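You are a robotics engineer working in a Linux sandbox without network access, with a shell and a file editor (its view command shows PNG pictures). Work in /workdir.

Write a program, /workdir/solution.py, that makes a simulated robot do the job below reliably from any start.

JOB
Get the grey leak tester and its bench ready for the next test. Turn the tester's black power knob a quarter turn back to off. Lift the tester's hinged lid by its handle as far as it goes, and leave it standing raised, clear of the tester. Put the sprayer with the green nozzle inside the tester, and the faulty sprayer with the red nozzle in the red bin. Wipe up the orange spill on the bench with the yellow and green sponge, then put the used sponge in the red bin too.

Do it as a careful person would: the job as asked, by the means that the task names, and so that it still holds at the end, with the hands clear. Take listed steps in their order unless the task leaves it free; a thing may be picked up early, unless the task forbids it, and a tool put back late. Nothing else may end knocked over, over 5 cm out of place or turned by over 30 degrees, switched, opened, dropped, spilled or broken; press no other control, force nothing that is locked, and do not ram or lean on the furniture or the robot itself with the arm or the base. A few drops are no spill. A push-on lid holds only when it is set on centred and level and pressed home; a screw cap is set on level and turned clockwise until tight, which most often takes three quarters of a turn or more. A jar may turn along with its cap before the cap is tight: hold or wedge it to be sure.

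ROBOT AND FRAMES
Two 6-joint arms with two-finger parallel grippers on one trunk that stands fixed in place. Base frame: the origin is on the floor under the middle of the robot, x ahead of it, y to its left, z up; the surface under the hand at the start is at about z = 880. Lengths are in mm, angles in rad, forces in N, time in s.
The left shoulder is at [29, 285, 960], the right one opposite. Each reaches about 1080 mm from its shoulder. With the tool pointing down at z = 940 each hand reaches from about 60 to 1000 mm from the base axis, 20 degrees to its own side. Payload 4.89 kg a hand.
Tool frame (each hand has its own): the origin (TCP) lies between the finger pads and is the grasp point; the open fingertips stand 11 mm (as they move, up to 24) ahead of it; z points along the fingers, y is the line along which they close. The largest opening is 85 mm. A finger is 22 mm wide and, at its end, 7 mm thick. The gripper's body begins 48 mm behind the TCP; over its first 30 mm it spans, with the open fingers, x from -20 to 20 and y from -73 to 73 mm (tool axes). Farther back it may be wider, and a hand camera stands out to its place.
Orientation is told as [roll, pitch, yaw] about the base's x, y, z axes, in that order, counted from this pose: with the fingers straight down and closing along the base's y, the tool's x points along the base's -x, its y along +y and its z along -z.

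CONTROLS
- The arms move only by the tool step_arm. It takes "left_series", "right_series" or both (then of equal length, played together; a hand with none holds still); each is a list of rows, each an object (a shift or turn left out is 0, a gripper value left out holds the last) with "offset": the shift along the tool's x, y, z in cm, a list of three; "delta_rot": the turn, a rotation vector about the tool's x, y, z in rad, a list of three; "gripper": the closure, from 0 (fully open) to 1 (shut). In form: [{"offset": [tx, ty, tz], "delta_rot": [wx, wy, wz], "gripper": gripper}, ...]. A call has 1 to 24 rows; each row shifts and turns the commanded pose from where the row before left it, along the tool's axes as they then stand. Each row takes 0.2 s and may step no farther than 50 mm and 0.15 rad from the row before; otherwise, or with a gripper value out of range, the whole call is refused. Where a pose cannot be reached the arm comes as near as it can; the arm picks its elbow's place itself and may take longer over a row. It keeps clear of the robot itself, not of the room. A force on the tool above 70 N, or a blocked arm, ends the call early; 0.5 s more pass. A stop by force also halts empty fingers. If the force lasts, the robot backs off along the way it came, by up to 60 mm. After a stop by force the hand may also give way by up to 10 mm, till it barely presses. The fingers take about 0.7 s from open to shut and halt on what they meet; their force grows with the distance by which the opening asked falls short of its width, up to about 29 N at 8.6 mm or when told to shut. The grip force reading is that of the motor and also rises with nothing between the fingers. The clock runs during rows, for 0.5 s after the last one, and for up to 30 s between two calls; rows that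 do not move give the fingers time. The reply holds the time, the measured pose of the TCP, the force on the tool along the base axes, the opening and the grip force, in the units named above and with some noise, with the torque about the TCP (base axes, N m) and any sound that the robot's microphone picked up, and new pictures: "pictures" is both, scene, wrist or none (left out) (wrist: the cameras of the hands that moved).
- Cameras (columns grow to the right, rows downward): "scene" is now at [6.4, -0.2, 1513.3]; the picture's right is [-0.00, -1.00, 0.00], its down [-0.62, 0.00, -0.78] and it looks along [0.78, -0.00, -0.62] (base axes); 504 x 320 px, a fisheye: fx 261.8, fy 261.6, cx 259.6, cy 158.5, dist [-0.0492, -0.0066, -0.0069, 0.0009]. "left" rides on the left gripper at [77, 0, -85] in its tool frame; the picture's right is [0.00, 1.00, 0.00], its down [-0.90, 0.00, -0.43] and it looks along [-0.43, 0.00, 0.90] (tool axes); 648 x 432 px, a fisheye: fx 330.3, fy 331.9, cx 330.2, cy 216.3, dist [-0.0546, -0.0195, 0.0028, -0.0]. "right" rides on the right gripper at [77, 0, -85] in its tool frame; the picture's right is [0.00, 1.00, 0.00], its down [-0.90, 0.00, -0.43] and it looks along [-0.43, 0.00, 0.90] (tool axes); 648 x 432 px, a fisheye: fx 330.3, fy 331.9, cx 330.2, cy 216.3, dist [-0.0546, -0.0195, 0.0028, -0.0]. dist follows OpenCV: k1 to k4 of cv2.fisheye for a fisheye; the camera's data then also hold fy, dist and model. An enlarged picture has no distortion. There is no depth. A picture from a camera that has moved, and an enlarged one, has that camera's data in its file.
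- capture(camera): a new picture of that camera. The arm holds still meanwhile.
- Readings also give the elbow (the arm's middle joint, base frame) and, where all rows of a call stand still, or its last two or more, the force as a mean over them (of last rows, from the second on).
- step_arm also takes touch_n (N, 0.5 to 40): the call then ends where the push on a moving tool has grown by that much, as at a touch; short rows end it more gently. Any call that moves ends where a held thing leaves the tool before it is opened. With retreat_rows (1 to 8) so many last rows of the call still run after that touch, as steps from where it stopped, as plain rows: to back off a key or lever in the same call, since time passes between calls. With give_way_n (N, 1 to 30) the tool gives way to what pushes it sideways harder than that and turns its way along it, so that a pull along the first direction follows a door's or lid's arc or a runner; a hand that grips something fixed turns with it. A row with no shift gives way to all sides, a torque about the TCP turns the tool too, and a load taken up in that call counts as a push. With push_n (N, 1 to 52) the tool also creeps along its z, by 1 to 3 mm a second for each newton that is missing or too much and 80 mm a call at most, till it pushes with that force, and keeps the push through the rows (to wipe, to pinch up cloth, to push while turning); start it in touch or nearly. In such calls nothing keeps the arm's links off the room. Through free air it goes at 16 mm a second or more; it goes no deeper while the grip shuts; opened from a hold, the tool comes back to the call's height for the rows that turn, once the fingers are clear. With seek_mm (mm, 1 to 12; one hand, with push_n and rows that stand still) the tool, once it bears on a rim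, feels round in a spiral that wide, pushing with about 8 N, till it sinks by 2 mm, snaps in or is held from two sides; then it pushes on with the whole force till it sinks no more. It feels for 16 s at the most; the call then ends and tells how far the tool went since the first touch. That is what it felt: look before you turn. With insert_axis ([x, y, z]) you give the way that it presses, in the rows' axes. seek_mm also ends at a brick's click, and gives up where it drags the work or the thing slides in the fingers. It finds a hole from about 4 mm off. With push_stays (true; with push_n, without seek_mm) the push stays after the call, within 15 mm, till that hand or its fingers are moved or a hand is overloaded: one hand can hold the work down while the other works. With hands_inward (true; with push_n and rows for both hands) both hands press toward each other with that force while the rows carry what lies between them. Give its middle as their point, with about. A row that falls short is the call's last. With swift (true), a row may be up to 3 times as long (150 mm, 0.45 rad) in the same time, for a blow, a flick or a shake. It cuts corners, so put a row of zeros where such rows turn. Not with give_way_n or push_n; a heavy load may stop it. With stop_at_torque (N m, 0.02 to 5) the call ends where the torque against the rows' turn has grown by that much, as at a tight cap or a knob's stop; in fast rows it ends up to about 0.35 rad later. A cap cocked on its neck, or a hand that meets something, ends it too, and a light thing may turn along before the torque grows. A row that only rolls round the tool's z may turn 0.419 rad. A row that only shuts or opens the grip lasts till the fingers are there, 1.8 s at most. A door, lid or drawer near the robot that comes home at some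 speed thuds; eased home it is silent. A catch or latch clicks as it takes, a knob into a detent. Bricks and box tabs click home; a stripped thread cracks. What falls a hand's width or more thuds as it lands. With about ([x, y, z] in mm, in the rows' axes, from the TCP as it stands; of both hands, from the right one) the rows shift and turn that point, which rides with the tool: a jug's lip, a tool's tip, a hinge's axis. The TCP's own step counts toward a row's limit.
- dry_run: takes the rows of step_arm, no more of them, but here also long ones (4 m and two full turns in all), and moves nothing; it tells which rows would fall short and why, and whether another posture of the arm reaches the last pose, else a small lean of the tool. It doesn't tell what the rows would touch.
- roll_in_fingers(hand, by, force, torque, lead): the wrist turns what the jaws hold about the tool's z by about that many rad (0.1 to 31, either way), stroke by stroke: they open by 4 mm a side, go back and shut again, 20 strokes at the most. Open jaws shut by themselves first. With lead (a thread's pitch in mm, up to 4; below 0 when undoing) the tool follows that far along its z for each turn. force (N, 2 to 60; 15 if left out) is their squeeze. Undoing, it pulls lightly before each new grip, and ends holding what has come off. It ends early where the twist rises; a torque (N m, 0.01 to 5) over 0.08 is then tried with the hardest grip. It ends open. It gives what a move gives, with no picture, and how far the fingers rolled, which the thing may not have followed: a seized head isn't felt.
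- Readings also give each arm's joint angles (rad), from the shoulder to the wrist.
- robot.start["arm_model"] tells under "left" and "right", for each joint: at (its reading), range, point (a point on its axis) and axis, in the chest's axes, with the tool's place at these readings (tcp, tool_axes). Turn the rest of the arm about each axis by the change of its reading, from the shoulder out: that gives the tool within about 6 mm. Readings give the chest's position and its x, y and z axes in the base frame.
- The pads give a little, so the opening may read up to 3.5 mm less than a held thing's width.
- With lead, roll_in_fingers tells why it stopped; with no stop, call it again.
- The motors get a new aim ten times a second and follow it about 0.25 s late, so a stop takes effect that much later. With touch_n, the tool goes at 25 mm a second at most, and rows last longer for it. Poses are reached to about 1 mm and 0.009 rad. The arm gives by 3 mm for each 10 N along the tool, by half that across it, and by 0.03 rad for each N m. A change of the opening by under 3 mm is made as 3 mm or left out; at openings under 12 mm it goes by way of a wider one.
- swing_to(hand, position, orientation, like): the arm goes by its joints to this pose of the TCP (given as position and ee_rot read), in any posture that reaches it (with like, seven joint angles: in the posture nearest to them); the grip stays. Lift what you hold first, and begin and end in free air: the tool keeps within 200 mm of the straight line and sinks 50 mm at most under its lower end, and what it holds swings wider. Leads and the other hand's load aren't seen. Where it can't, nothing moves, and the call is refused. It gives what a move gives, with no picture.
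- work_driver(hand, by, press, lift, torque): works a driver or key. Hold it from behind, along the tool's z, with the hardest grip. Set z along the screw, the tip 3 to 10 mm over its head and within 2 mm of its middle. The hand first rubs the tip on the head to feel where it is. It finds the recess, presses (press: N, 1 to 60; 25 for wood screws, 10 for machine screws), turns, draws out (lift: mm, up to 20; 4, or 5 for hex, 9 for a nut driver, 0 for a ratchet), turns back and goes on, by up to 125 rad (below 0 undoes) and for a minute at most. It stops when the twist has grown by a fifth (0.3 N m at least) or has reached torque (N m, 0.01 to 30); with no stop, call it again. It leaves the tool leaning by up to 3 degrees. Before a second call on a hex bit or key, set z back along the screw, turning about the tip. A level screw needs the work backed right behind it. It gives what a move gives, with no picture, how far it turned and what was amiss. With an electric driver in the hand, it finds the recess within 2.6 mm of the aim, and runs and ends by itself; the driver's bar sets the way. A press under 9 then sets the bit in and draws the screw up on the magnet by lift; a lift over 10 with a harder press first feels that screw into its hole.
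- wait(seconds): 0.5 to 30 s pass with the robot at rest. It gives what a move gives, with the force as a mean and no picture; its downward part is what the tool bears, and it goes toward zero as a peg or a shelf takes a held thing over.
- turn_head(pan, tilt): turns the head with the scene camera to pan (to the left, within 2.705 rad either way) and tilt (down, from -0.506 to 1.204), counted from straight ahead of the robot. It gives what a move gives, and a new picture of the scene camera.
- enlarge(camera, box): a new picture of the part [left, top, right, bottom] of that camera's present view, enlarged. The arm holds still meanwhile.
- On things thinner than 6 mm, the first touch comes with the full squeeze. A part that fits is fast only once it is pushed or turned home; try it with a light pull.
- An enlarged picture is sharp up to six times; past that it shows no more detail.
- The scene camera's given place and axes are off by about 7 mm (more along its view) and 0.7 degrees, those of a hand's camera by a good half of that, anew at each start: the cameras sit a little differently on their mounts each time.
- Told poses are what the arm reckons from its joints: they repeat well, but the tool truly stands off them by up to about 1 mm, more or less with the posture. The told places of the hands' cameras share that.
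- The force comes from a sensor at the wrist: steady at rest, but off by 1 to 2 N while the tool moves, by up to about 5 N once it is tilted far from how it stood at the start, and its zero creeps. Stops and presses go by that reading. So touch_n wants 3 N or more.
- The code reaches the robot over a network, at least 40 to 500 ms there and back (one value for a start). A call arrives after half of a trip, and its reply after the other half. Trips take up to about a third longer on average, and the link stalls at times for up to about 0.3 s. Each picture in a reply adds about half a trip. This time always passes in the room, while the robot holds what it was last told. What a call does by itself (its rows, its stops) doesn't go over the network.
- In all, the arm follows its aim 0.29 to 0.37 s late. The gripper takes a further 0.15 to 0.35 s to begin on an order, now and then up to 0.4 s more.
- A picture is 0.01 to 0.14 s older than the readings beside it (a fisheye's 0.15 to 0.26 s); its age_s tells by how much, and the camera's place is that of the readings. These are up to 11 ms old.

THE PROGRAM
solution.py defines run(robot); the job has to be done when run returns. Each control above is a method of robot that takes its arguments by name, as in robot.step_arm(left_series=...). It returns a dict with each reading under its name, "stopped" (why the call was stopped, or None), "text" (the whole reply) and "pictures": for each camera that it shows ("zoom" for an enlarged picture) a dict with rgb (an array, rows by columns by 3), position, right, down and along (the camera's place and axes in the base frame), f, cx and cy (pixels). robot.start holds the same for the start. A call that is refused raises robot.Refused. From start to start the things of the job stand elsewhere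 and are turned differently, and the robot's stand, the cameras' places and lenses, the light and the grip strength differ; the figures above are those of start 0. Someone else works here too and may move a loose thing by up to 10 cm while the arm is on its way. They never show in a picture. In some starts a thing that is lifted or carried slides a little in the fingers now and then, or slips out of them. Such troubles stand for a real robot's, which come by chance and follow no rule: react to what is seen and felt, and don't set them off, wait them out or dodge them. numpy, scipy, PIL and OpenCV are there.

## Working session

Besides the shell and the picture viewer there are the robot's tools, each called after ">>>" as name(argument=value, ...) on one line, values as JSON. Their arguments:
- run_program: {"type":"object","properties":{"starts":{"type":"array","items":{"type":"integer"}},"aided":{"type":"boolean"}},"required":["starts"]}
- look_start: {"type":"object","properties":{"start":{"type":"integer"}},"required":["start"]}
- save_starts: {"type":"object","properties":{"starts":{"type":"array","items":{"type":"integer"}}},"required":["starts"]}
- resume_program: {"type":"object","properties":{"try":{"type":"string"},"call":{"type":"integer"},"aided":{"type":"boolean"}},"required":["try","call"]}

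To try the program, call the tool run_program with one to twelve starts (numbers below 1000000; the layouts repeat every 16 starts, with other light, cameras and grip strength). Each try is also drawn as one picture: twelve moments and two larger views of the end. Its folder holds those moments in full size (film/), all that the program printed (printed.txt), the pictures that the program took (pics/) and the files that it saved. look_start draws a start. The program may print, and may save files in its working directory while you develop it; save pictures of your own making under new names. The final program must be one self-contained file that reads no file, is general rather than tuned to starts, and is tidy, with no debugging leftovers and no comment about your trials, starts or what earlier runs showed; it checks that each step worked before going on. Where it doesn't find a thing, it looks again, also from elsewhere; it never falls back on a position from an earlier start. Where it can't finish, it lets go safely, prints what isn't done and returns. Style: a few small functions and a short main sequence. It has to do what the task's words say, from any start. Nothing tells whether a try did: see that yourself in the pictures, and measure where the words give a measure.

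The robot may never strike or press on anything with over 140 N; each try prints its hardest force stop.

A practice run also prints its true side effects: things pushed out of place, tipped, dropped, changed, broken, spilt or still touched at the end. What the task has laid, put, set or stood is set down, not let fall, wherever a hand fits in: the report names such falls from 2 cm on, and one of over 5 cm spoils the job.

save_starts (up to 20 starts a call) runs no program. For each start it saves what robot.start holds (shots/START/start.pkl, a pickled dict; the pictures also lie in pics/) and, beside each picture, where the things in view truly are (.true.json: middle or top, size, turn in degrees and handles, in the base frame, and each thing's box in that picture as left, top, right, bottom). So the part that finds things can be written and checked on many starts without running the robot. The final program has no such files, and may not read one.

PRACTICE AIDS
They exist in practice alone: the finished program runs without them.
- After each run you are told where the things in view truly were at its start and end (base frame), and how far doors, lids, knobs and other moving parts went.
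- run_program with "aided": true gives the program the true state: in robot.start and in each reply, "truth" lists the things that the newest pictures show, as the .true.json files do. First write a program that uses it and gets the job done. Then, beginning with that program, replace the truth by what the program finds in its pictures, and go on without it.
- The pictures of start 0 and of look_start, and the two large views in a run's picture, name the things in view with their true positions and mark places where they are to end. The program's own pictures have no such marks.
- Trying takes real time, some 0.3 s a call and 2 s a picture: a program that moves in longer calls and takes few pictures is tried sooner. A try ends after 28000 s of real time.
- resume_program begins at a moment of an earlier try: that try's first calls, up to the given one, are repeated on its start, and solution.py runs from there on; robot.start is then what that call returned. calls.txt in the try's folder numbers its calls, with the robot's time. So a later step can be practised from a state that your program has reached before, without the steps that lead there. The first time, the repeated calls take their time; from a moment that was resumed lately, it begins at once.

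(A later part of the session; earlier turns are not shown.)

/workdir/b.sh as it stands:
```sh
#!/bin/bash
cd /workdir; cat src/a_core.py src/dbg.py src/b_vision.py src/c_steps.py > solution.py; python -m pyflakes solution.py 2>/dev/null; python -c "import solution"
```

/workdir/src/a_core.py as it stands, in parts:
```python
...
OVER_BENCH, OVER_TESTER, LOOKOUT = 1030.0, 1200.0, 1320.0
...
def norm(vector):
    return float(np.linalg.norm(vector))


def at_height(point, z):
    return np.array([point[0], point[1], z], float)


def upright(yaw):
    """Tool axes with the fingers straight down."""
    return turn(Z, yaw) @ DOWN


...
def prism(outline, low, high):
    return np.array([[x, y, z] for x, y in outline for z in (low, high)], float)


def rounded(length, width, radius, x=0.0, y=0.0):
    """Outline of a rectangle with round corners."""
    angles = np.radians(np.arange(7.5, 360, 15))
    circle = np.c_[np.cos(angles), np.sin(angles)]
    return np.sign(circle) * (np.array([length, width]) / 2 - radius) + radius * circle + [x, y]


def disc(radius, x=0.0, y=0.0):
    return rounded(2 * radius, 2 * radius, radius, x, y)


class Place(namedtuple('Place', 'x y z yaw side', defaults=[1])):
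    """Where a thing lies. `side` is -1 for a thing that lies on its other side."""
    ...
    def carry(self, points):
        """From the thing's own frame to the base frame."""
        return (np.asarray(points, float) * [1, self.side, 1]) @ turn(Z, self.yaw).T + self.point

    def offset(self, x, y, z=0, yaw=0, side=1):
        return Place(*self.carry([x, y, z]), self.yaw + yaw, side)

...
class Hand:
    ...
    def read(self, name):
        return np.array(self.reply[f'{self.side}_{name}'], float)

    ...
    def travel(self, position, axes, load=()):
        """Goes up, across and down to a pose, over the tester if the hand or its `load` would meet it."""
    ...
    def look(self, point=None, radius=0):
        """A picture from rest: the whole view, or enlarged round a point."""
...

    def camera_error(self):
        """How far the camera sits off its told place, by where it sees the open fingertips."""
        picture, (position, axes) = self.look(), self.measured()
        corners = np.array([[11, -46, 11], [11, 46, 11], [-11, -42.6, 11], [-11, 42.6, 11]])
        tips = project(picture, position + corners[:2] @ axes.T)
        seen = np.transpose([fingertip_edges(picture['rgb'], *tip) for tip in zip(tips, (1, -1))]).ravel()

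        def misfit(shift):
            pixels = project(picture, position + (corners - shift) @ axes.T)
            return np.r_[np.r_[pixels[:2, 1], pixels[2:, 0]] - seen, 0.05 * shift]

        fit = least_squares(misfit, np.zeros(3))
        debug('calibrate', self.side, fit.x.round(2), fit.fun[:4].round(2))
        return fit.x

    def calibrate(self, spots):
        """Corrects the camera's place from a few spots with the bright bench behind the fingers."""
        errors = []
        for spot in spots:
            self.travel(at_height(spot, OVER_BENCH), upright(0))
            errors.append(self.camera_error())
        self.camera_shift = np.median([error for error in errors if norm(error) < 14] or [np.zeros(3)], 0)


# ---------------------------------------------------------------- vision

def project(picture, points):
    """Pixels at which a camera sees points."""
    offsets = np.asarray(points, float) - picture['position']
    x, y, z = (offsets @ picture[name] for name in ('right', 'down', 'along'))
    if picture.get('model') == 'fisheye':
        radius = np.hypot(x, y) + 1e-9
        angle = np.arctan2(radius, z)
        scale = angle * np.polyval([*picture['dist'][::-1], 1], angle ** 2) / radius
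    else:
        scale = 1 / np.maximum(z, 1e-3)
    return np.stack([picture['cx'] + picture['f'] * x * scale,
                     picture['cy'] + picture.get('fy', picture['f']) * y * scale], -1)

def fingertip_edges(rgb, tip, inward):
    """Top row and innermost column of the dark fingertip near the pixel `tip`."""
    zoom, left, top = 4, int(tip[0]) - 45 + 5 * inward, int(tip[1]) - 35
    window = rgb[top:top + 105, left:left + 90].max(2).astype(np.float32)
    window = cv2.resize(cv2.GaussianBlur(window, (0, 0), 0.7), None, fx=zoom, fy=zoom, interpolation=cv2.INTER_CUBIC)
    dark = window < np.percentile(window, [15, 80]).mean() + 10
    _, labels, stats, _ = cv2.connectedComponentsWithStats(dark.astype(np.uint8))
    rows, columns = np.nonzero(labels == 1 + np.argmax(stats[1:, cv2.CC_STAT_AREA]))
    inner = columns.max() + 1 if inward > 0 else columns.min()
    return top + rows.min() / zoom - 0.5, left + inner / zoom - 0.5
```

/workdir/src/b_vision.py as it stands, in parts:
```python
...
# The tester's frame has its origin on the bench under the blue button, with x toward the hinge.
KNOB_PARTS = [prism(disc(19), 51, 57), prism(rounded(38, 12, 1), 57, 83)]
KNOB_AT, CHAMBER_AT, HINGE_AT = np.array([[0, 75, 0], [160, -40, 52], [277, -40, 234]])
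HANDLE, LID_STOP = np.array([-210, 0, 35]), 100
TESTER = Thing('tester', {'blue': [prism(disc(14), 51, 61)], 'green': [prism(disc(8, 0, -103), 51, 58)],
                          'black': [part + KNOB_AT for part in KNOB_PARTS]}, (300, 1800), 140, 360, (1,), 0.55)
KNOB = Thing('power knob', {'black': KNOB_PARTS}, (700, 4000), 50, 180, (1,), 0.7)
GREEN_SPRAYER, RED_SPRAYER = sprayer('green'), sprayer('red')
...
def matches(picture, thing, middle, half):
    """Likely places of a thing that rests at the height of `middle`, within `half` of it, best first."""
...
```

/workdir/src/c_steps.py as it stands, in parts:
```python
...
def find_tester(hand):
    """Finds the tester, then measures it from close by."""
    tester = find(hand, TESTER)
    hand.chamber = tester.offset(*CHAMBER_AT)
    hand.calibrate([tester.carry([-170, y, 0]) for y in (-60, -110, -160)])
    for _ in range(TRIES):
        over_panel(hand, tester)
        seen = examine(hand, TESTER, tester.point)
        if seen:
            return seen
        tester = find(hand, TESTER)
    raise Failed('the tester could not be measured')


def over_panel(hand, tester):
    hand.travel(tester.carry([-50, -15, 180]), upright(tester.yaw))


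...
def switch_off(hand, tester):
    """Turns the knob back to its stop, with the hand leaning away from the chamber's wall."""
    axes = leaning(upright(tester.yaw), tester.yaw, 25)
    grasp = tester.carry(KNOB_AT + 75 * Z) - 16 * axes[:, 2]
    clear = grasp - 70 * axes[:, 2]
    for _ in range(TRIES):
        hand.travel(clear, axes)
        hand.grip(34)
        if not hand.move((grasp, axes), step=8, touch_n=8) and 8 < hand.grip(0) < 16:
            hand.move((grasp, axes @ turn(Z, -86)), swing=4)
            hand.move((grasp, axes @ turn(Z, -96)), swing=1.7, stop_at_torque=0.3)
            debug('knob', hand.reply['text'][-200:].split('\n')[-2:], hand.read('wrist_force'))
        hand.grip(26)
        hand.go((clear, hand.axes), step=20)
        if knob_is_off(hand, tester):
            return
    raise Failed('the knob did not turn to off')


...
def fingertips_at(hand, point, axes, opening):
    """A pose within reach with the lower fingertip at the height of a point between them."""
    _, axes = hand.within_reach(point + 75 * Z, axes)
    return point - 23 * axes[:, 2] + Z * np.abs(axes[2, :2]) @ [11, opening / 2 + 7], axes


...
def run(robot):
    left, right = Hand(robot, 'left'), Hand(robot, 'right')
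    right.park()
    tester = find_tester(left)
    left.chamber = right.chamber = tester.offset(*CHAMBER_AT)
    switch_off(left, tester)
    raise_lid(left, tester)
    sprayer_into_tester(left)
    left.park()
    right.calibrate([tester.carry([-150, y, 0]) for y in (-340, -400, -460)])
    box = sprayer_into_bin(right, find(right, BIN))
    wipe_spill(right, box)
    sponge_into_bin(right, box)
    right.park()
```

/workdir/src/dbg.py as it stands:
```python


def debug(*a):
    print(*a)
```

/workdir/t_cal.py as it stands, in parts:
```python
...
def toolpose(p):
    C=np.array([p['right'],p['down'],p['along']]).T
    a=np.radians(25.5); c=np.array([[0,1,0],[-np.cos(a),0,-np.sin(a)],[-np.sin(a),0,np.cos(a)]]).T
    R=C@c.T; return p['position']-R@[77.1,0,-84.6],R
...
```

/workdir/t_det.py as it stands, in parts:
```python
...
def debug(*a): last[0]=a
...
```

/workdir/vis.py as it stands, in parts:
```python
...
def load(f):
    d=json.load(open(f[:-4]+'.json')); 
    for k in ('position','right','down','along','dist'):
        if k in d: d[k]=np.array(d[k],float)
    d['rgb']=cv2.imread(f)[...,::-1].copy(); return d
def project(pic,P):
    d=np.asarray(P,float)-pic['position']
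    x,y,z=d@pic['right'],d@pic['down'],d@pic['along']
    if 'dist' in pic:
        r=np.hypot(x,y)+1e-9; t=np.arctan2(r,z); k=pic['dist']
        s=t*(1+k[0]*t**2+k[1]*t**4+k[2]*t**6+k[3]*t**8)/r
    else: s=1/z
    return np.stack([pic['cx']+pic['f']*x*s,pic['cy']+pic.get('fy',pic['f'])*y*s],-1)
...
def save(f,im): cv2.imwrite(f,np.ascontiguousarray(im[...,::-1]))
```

View /workdir/v/a.png

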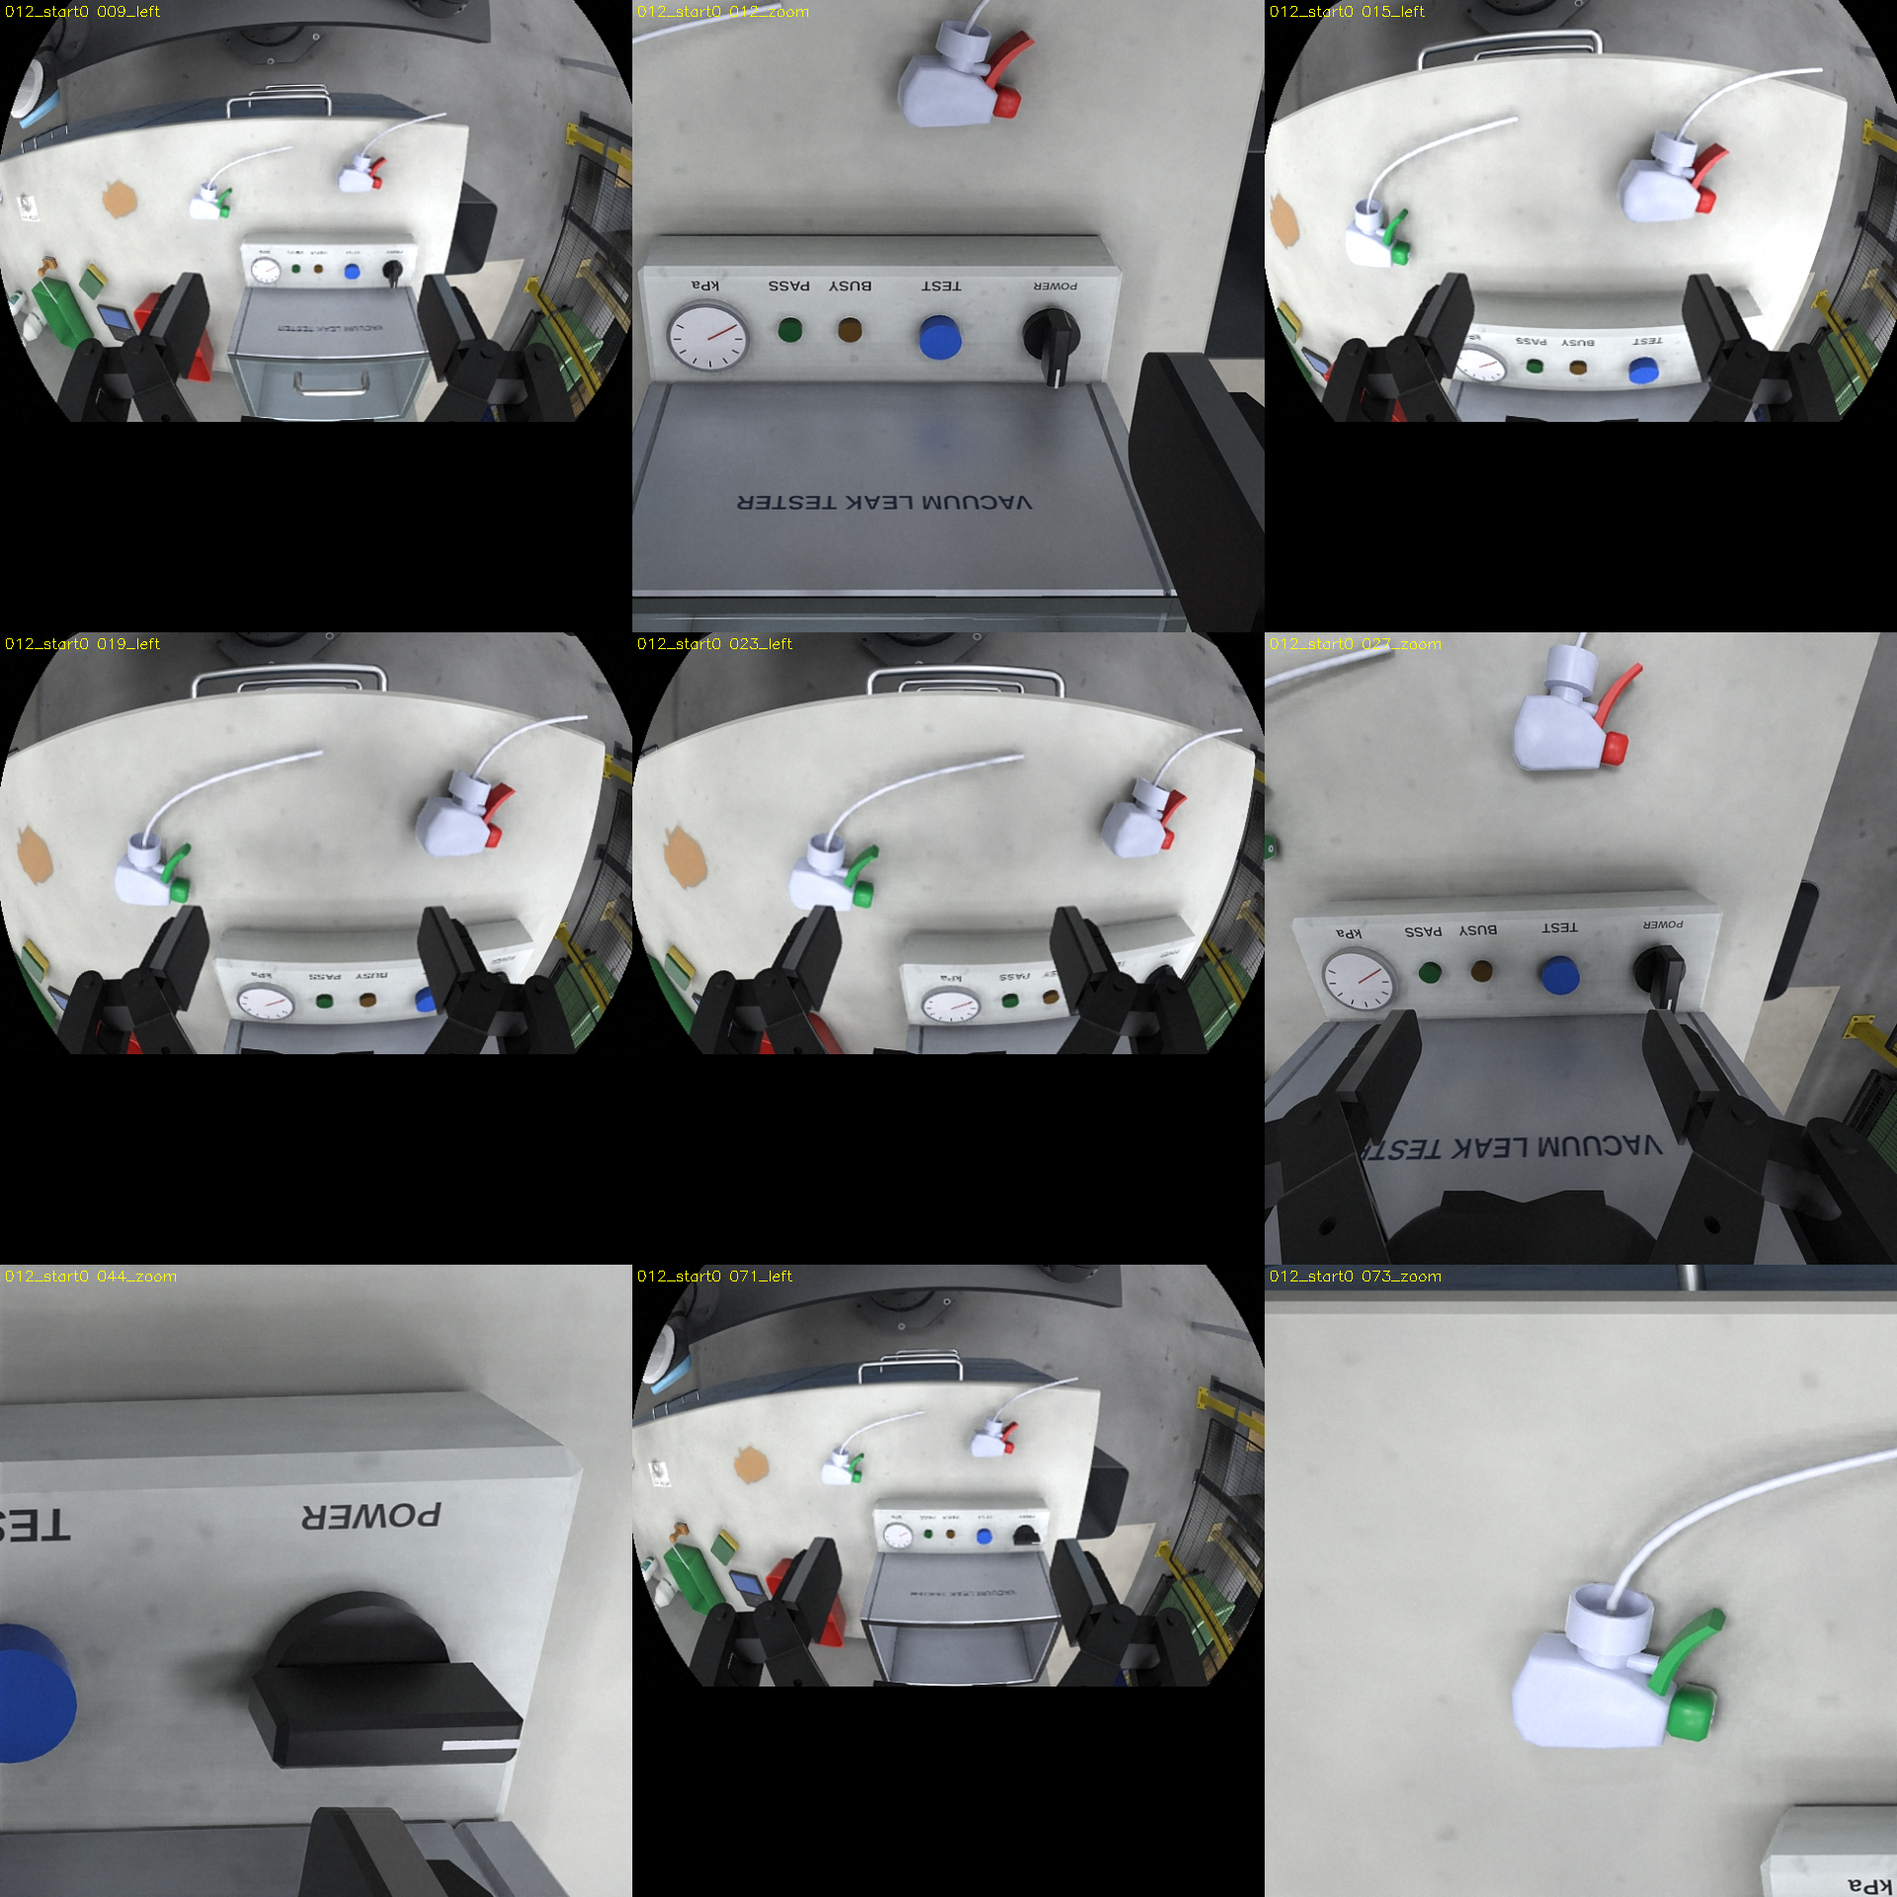

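```bash
cd /workdir && cat > t_mod.py <<'E'
import sys
import vis
for f in ('a_core','dbg','b_vision'): exec(open(f'src/{f}.py').read())
def ld(f,shift,yaw=0):
    p=vis.load(f); p['position']=p['position']+upright(yaw)@shift; return p
def draw(p,thing,place,z=1):
    im=cv2.resize(p['rgb'],None,fx=z,fy=z,interpolation=cv2.INTER_CUBIC)
    for c,solids in thing.parts.items():
        for s in solids:
            uv=(project(p,place.carry(s))+.5)*z-.5
            cv2.polylines(im,[cv2.convexHull(np.int32(uv*16))],True,(255,255,0),1,cv2.LINE_AA,4)
    return im
if __name__=='__main__':
    sh=np.array([2.8,4.1,4.3])
    a=ld('runs/012_start0/pics/027_zoom.png',sh); b=ld('runs/012_start0/pics/044_zoom.png',sh); c=ld('runs/002_start0/pics/005_zoom.png',sh)
    T=Place(598,260,880,0)
    print(matches(a,TESTER,T.point,210)); print(matches(b,KNOB,T.carry(KNOB_AT),75))
    A=draw(a,TESTER,T,3)[800:1250,300:1596]
    vis.save('v/a.png',np.vstack([A,np.hstack([draw(b,KNOB,T.offset(0,75,0,90))[200:648],draw(c,KNOB,T.offset(0,75,0,0))[-448:]])]))
E
python t_mod.py
```

```text
match tester 210 [0.8] [597.0, 260.6, 880.0, -1.1, 1.0]
[(0.7963088259074413, Place(x=np.float64(596.9870542177707), y=np.float64(260.5958609758377), z=np.float64(880.0), yaw=-1.0909090909090935, side=1))]
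match power knob 75 [0.85] [592.5, 329.5, 880.0, -86.5, 1.0]
[(0.8488203837684807, Place(x=np.float64(592.5275338238783), y=np.float64(329.51708995964873), z=np.float64(880.0), yaw=-86.54545454545455, side=1))]
```

View /workdir/v/a.png

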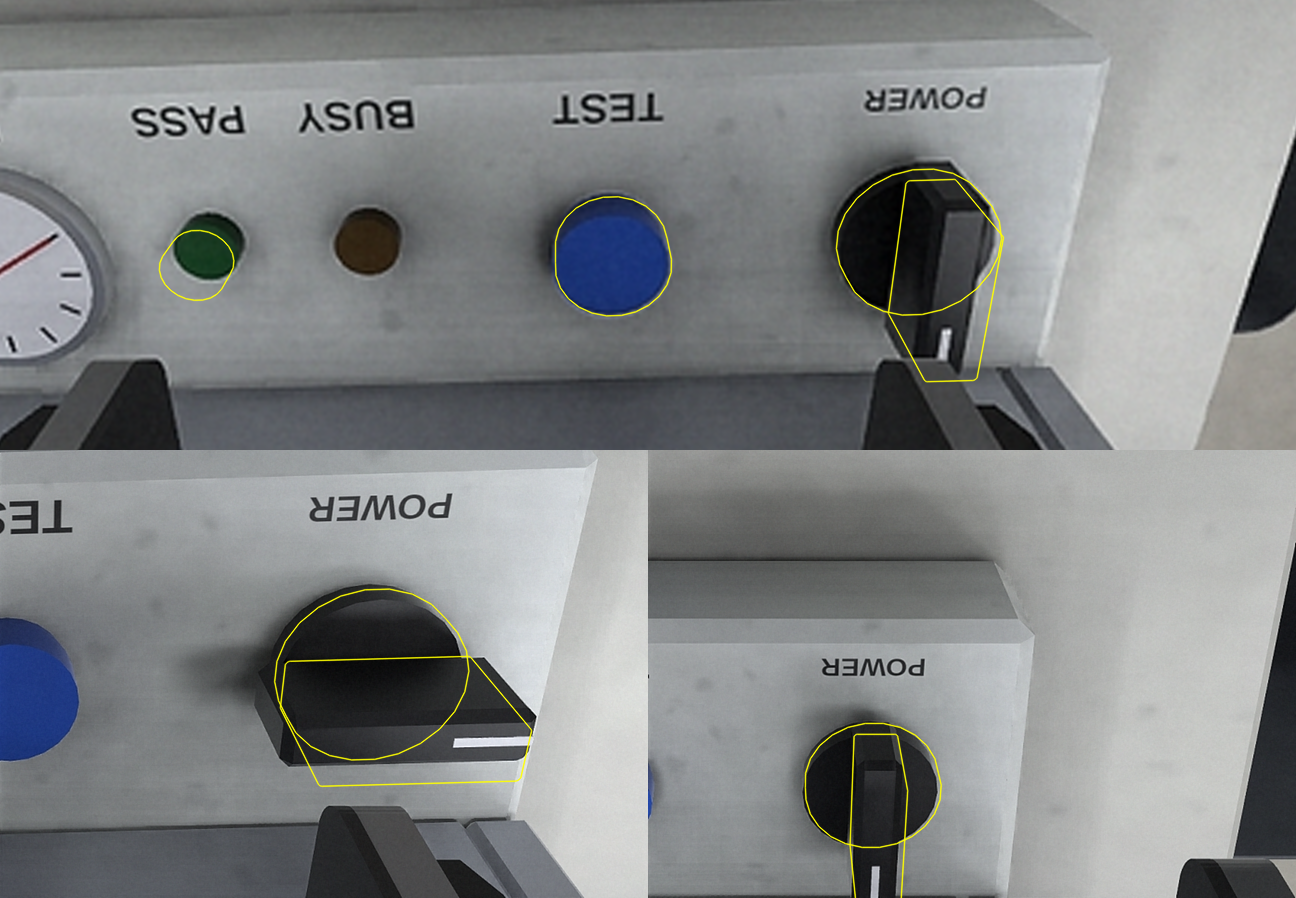

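```bash
cd /workdir && python - <<'E'
s=open('src/b_vision.py').read()
s=s.replace("KNOB_PARTS = [prism(disc(19), 51, 57), prism(rounded(38, 12, 1), 57, 83)]","KNOB_PARTS = [prism(disc(19), 51, 56), prism(rounded(47, 12, 1), 56, 77)]")
s=s.replace("prism(disc(8, 0, -103), 51, 58)","prism(disc(7.5, -4, -100), 51, 57)")
open('src/b_vision.py','w').write(s)
s=open('src/a_core.py').read()
a=s.index("    def camera_error(self):"); b=s.index("# ---------------------------------------------------------------- vision")
s=s[:a]+'''    def calibrate(self, spots):
        """Corrects the camera's told place by where it sees the open fingertips against the bright bench."""
        backdrops = []
        for spot in spots:
            self.travel(at_height(spot, OVER_BENCH), upright(0))
            backdrops.append(self.look()['rgb'].max(2))
        camera, position, axes = self.first_view
        corners = np.array([[11, -46, 11], [11, 46, 11], [-11, -42.6, 11], [-11, 42.6, 11]])
        tips = project(camera, position + corners[:2] @ axes.T)
        seen = np.transpose([fingertip_edges(np.max(backdrops, 0), *tip) for tip in zip(tips, (1, -1))]).ravel()

        def misfit(shift):
            pixels = project(camera, position + (corners - shift) @ axes.T)
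            return np.r_[np.r_[pixels[:2, 1], pixels[2:, 0]] - seen, 0.05 * shift]

        fit = least_squares(misfit, np.zeros(3))
        debug('calibrate', self.side, fit.x.round(2), fit.fun[:4].round(2))
        if norm(fit.x) < 14:
            self.camera_shift = fit.x


'''+s[b:]
s=s.replace('''def fingertip_edges(rgb, tip, inward):''','''def fingertip_edges(brightness, tip, inward):''').replace("window = rgb[top:top + 105, left:left + 90].max(2).astype(np.float32)","window = brightness[top:top + 105, left:left + 90].astype(np.float32)")
open('src/a_core.py','w').write(s)
s=open('src/c_steps.py').read()
s=s.replace("Z * np.abs(axes[2, :2]) @ [11, opening / 2 + 7]","Z * (np.abs(axes[2, :2]) @ [11, opening / 2 + 7])")
s=s.replace("tester.carry([-170, y, 0]) for y in (-60, -110, -160)","tester.carry([-230, y, 0]) for y in (-60, -120, -180)")
s=s.replace("tester.carry([-150, y, 0]) for y in (-340, -400, -460)","tester.carry([-200, y, 0]) for y in (-340, -400, -460)")
s=s.replace("KNOB_AT + 75 * Z","KNOB_AT + 74 * Z").replace("tester.carry([-50, -15, 180])","tester.carry([-35, -5, 180])")
open('src/c_steps.py','w').write(s)
E
python t_mod.py; ./b.sh
```

```text
match tester 210 [0.88] [597.2, 259.3, 880.0, 0.0, 1.0]
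[(0.8786282565185813, Place(x=np.float64(597.2107601777351), y=np.float64(259.3210039630119), z=np.float64(880.0), yaw=0.0, side=1))]
match power knob 75 [0.89] [597.1, 332.7, 880.0, 89.5, 1.0]
[(0.8857722827089869, Place(x=np.float64(597.1442353219699), y=np.float64(332.65956439393943), z=np.float64(880.0), yaw=89.45454545454544, side=1))]
```

>>> run_program(starts=[0])

```text
start 0: the program ran to its end; ended at 354 s after 168 calls; force stops 0; side effects: none; picture: runs/013_start0/film.png
truly, at the start (base frame, mm): tester power switch middle [598.0, 335.0, 944.0], turned to 90.0 degrees (shut 0.0, open 90.0); tester lid middle [755.0, 220.0, 1109.0], turned to -0.0 degrees (shut 0.0, open 100.0); green tipped sprayer middle [446.0, 61.0, 891.0], turned -95.0 degrees; red tipped sprayer middle [389.0, 325.0, 891.0], turned -90.0 degrees; red reject bin top [835.0, -150.0, 883.0], turned -90.0 degrees; sponge middle [706.0, -399.0, 896.0]
truly, at the end (base frame, mm): tester power switch middle [598.0, 335.0, 944.0], turned to 0.0 degrees (shut 0.0, open 90.0); tester lid middle [891.0, 220.0, 1233.0], turned to 100.0 degrees (shut 0.0, open 100.0); green tipped sprayer middle [788.0, 228.0, 943.0], turned -124.0 degrees; tester chamber top [757.0, 220.0, 932.0], turned -90.0 degrees; red tipped sprayer middle [835.0, -148.0, 895.0], turned 175.0 degrees; red reject bin top [835.0, -149.0, 883.0], turned -90.0 degrees; sponge middle [873.0, -156.0, 900.0]
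truly, parts that move: tester power switch turns from 0 (shut) to 90 (open) degrees: 90 at the start, -0 to 90 on the way, 0 at the end; tester lid turns from 0 (shut) to 100 (open) degrees: -0 at the start, -0 to 100 on the way, 100 at the end; sprayer trigger turns from 0 (shut) to 20 (open) degrees: -0 at the start, -0 to -0 on the way, -0 at the end; sprayer trigger turns from 0 (shut) to 20 (open) degrees: -0 at the start, -0 to -0 on the way, -0 at the end; sprayer trigger turns from 0 (shut) to 20 (open) degrees: -0 at the start, -0 to -0 on the way, -0 at the end; test button slides from 0 (shut) to 4 (open) mm: -0 at the start, -0 to -0 on the way, -0 at the end; top drawer slides from 0 (shut) to 420 (open) mm: 0 at the start, 0 to 0 on the way, 0 at the end; middle drawer slides from 0 (shut) to 420 (open) mm: 0 at the start, 0 to 0 on the way, 0 at the end
6 (left hand): the torque grew by the amount asked; the commanded pose is now the measured one'] [-2.5  1.5  3.2]
match power knob 75.0 [0.89] [602.1, 330.1, 880.0, -88.2, 1.0]
lid 68 [-5.9 -1.9 -2.1] 12.0
push [-0.8 -0.7  0.1] None
stop 6.722532872289206 [ 3.4 -1.3  2.1] stopped in row 6 (left hand): the force on the tool changed by as much as was asked; the commanded pose now lies on the row's line, as far along as the tool got
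match sprayer with the green nozzle 650 [0.83, 0.53] [463.1, -3.2, 880.0, -5.1, 1.0]
match sprayer with the green nozzle 112.5 [0.93] [464.4, -1.4, 880.0, -5.1, 1.0]
match sprayer with the green nozzle 112.5 [0.9] [460.7, -1.3, 880.0, -3.3, 1.0]
down [0. 0. 0.] None
grip 30.8 29.0 132.3
lower [ 0.8  1.1 -0.7] [ 0.7 -0.3  1.2] [0.03 0.07 0.01] 30.8
shows green [-61.] [841.5]
calibrate right [-1.27  2.86  0.31] [ 0.12 -0.11 -0.   -0.  ]
match red bin 650 [0.99] [833.5, -152.3, 880.0, 0.0, 1.0]
match red bin 285.0 [0.99] [834.2, -150.6, 880.0, 0.0, 1.0]
match sprayer with the red nozzle 650 [0.59] [404.2, 265.8, 880.0, 0.9, 1.0]
match sprayer with the red nozzle 112.5 [0.82, 0.73] [405.8, 269.5, 880.0, 0.2, 1.0]
match sprayer with the red nozzle 112.5 [0.9, 0.65] [409.0, 270.3, 880.0, 0.7, 1.0]
down [ 2.7  0.  11.7] stopped in row 13 (right hand): the force on the tool changed by as much as was asked; the commanded pose now lies on the row's line, as far along as the tool got
match sprayer with the red nozzle 112.5 [0.9, 0.65] [409.9, 270.4, 880.0, 0.7, 1.0]
down [0. 0. 0.] None
grip 30.8 28.3 215.5
match red bin 320 [0.81] [835.6, -153.5, 880.0, 0.0, 1.0]
lower [-0.7 -3.3  0. ] [ 0.7 -0.8  1. ] [0.11 0.16 0.01] 29.6
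match red bin 320 [0.95] [835.7, -152.2, 880.0, -0.2, 1.0]
shows pale [-31.] [2641.5]
spill [(5807, array([ 481., -223.,  880.]))]
match sponge 650 [0.96, 0.95, 0.95, 0.85] [1015.4, -607.9, 880.0, -21.1, 1.0]
match sponge 135.0 [0.79] [1014.4, -599.5, 880.0, -26.7, 1.0]
match sponge 135.0 [0.98] [703.5, -397.2, 880.0, -51.1, 1.0]
match sponge 135.0 [0.98] [704.4, -399.0, 880.0, -50.0, 1.0]
down [0. 0. 0.] None
grip 33.6 11.0 281.9
press [ 482.  -127.2  917.6] [ 0.6 -0.2  4.3]
wiped [ 497.79017857 -127.92559524  917.6       ] [ 0.5 -1.4  3.6]
spill []
match red bin 320 [0.81] [838.2, -153.1, 880.0, -0.2, 1.0]
lower [-0.   2.1  5. ] [ 0.  -0.2  1.7] [ 0.09  0.01 -0.01] 33.2
lower [-0.   1.4  2.6] [0.  1.  3.2] [-0.04  0.03  0.  ] 33.2
match red bin 320 [0.88] [837.3, -153.0, 880.0, -0.7, 1.0]
shows sponge [-63.] [6378.75]
```

View /workdir/runs/013_start0/film.png

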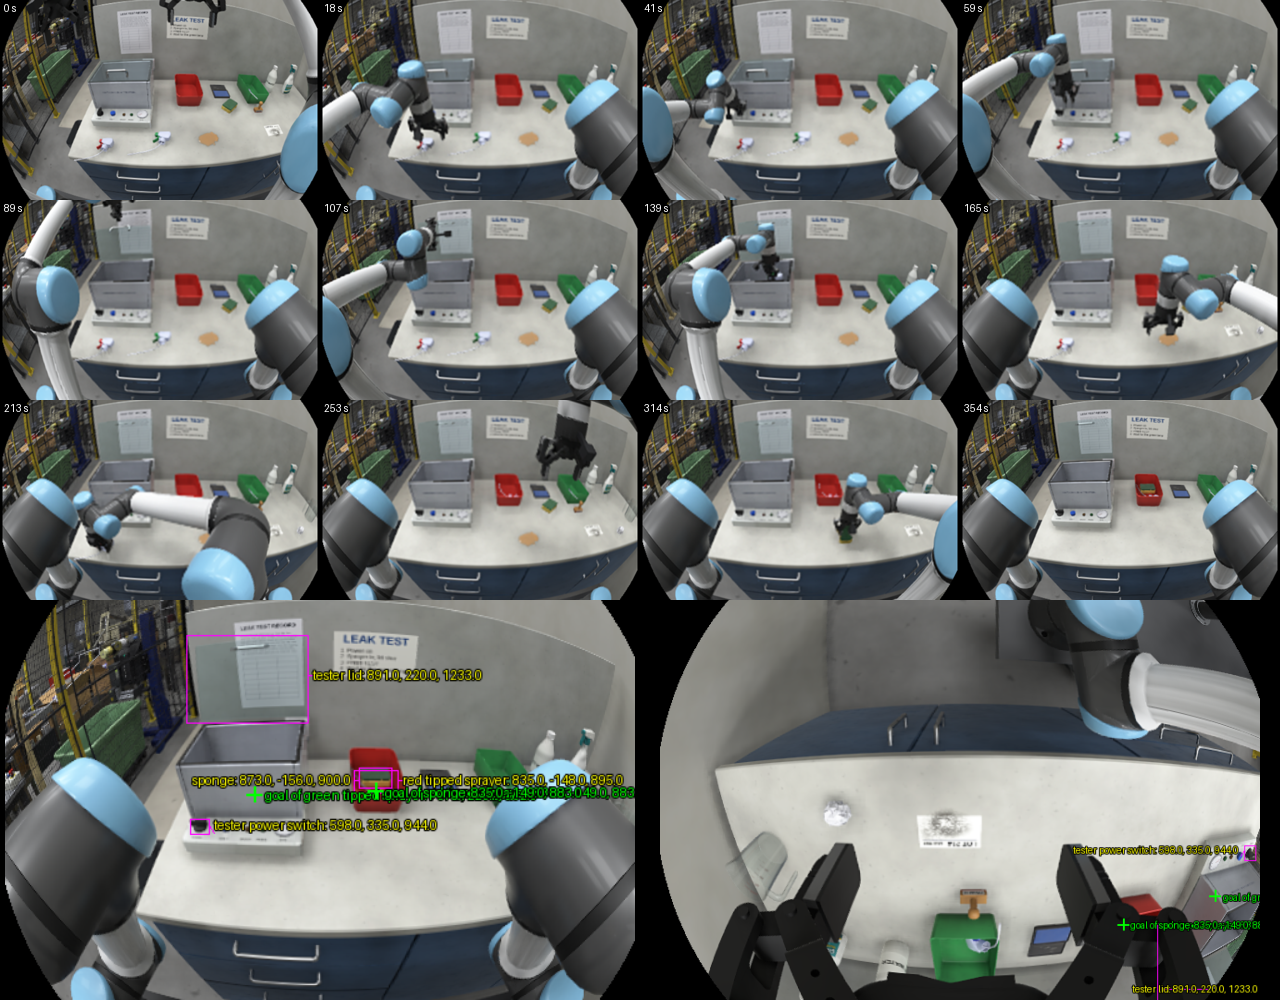

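```bash
cd /workdir && head -12 runs/013_start0/printed.txt | cut -c1-160; ls runs/013_start0/pics/*.png | tr '\n' ' ' | sed 's,runs/013_start0/pics/,,g'
```

```text
match tester 650 [0.81, 0.52] [605.5, 253.9, 880.0, -0.5, 1.0]
match tester 210.0 [0.93] [605.8, 255.1, 880.0, 0.0, 1.0]
calibrate left [10.18  8.86 -6.93] [-0.57  0.54  0.02  0.05]
match tester 210.0 [0.92] [602.8, 255.1, 880.0, 0.0, 1.0]
SHORT left [596.04177598 330.11128156 968.50092459] [591.2 339.  967.9] time: 47.9
left_position: [591.2, 339.0, 967.9]
left_ee_rot: [-0.403, -0.058, 1.515]
left_wrist_force: [-16.0, 24.0, 3.1]
left_ft_torque: [0.77, 0.88, 0.16]
left_grip_width: 17.6
left_finger_force: 28.6
left_joint angles: [-0.103, 0.044, 0.0, 2.166, 2.616, 1.562, 1.401]
000_left.png 000_right.png 000_scene.png 002_left.png 004_right.png 009_left.png 012_zoom.png 015_left.png 019_left.png 023_left.png 027_zoom.png 044_zoom.png 071_left.png 073_zoom.png 077_zoom.png 091_left.png 096_right.png 100_right.png 103_right.png 107_right.png 109_zoom.png 113_right.png 115_zoom.png 120_zoom.png 129_zoom.png 140_right.png 149_right.png 151_right.png 155_right.png 158_zoom.png 162_right.png 164_zoom.png 167_zoom.png 170_zoom.png 188_zoom.png 191_right.png 201_right.png 203_right.png 
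```

```bash
cd /workdir && cat > t_cal2.py <<'E'
import sys, vis
for f in ('a_core','dbg','b_vision'): exec(open(f'src/{f}.py').read())
out=[]
for fs in (['015_left','019_left','023_left'],['096_right','100_right','103_right']):
    P=[vis.load(f'runs/013_start0/pics/{f}.png') for f in fs]
    m=np.max([p['rgb'].max(2) for p in P],0)
    im=cv2.cvtColor(cv2.resize(m[230:360,130:520],None,fx=4,fy=4,interpolation=cv2.INTER_CUBIC),cv2.COLOR_GRAY2RGB)
    for tip,inw in (((205,280),1),((450,280),-1)):
        r,c=fingertip_edges(m,tip,inw); print(r,c)
        cv2.line(im,(int((tip[0]-170)*4),int((r-229.5)*4)),(int((tip[0]-90)*4),int((r-229.5)*4)),(255,0,0))
        cv2.line(im,(int((c-129.5)*4),0),(int((c-129.5)*4),520),(255,0,0))
    out.append(im)
vis.save('v/a.png',np.vstack(out))
E
python t_cal2.py; cat t_cal.py
```

```text
278.5 214.5
279.75 399.5
262.0 216.0
263.25 427.75
import sys; exec(open('src/a_core.py').read()); exec(open('src/dbg.py').read())
import vis
def toolpose(p):
    C=np.array([p['right'],p['down'],p['along']]).T
    a=np.radians(25.5); c=np.array([[0,1,0],[-np.cos(a),0,-np.sin(a)],[-np.sin(a),0,np.cos(a)]]).T
    R=C@c.T; return p['position']-R@[77.1,0,-84.6],R
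class H(Hand):
    def __init__(s,p): s.p=p; s.side='x'; s.calibrated=False
    def look(s): return s.p
    def measured(s): return toolpose(s.p)
if __name__=='__main__':
  for f in ['runs/007_start0/pics/003_left.png','runs/007_start0/pics/013_right.png','runs/007_start0/pics/016_right.png','runs/002_start0/pics/008_left.png']:
    h=H(vis.load(f)); h.calibrate()
  h=H(vis.load('runs/007_start0/pics/003_left.png')); h.calibrate()
  z=vis.load('runs/007_start0/pics/004_zoom.png'); z['position']=z['position']+toolpose(z)[1]@h.camera_shift
  l4=vis.load('runs/002_start0/pics/004_left.png'); l4['position']=l4['position']+toolpose(l4)[1]@h.camera_shift
  a=vis.ortho(z,894,385,470,215,325,8,10); b=vis.ortho(l4,936,555,640,230,360,8,10)
  vis.save('v/a.png',np.hstack([a,b]))
```

View /workdir/v/a.png

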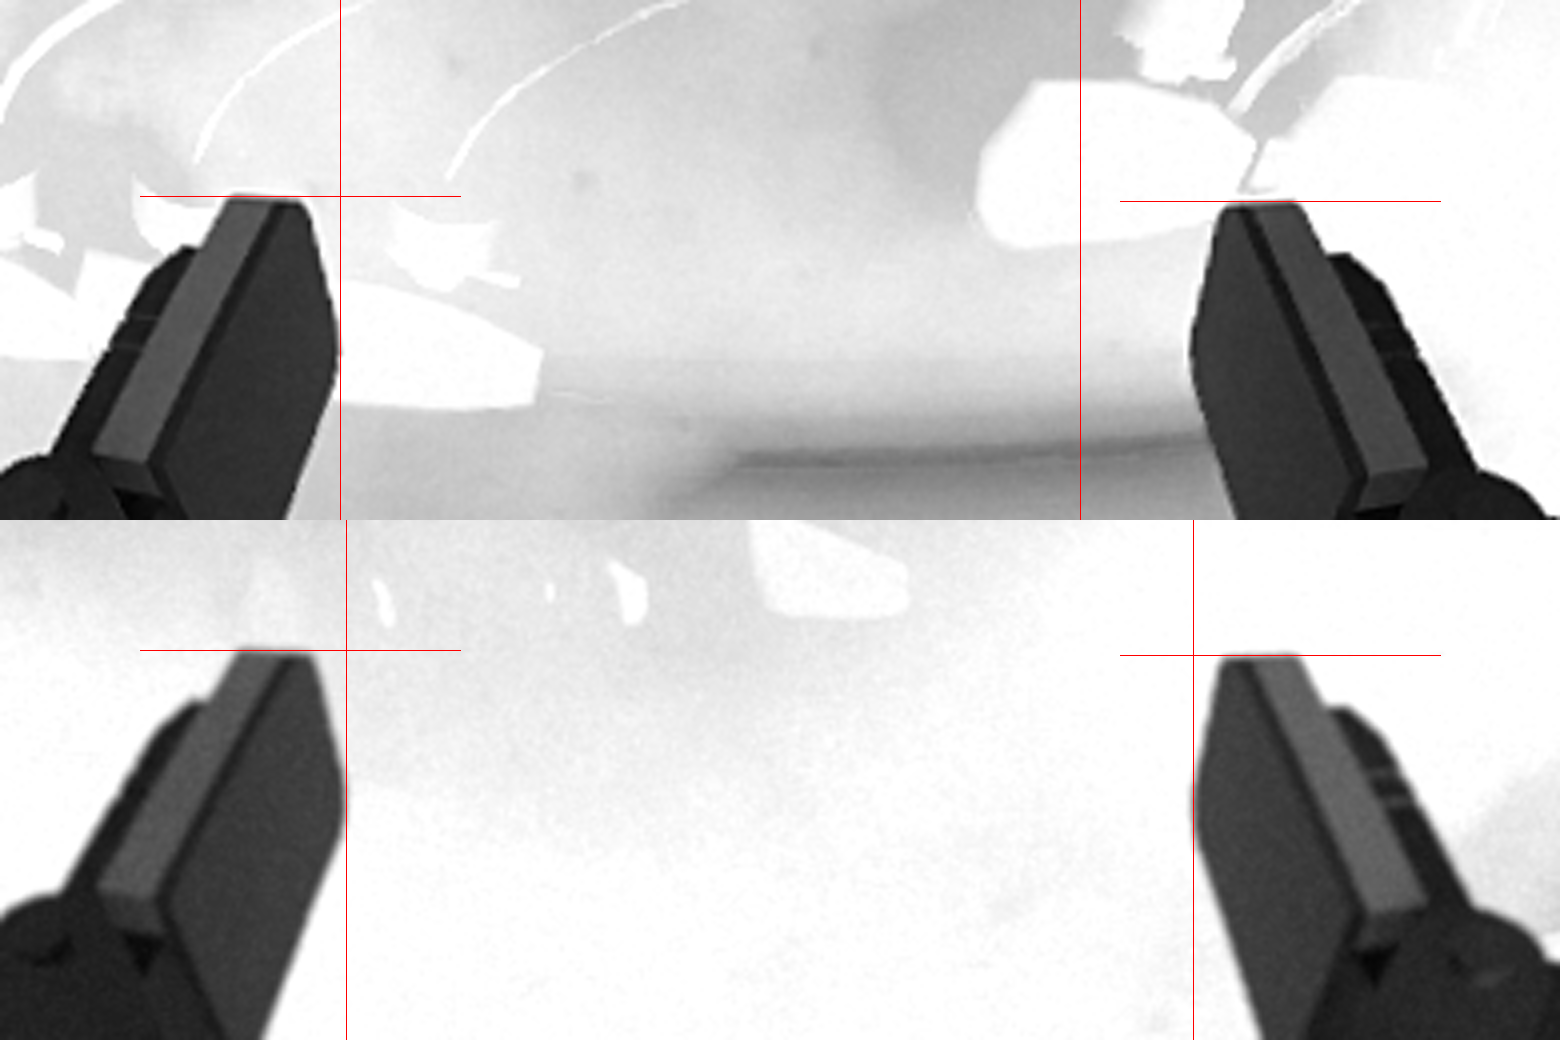

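```bash
cd /workdir && cat > t_mod2.py <<'E'
from t_mod import *
L=np.array([2.8,4.1,4.3]); Rr=np.array([-1.27,2.86,0.31])
from t_cal import toolpose
def ld2(f,shift):
    p=vis.load(f); p['position']=p['position']+toolpose(p)[1]@shift; return p
V=[(ld2('runs/007_start0/pics/004_zoom.png',L),RED_SPRAYER),(ld2('runs/013_start0/pics/120_zoom.png',Rr),RED_SPRAYER),(ld2('runs/013_start0/pics/115_zoom.png',Rr),RED_SPRAYER),
   (ld2('runs/013_start0/pics/027_zoom.png',L),RED_SPRAYER),(ld2('runs/013_start0/pics/077_zoom.png',L),GREEN_SPRAYER),(ld2('runs/013_start0/pics/073_zoom.png',L),GREEN_SPRAYER)]
def show(V):
  ims=[]
  for p,t in V:
    P=Place(406,270,880,0) if 'red' in t.name else Place(458,5,880,-5)
    m=matches(p,t,P.point,110)
    im=draw(p,t,P,4); c=(project(p,P.carry([20,0,15]))*4).astype(int); r=int(62*4*p['f']/norm(P.point-p['position']))
    im=np.pad(im,((800,800),(800,800),(0,0)))[c[1]-r+800:c[1]+r+800,c[0]-r+800:c[0]+r+800]
    ims.append(cv2.resize(im,(560,560),interpolation=cv2.INTER_AREA))
  vis.save('v/a.png',np.vstack([np.hstack(ims[:3]),np.hstack(ims[3:])]))
if __name__=='__main__': show(V)
E
python t_mod2.py
```

```text
match sprayer with the red nozzle 110 [0.94] [405.7, 270.5, 880.0, 0.0, 1.0]
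match sprayer with the red nozzle 110 [0.9, 0.65] [409.3, 270.2, 880.0, 1.3, 1.0]
match sprayer with the red nozzle 110 [0.82, 0.73] [405.6, 269.7, 880.0, 0.2, 1.0]
match sprayer with the red nozzle 110 [0.92, 0.66] [407.7, 270.3, 880.0, 0.7, 1.0]
match sprayer with the green nozzle 110 [0.9] [457.5, 3.7, 880.0, -2.2, 1.0]
match sprayer with the green nozzle 110 [0.93] [460.8, 3.6, 880.0, -4.0, 1.0]
```

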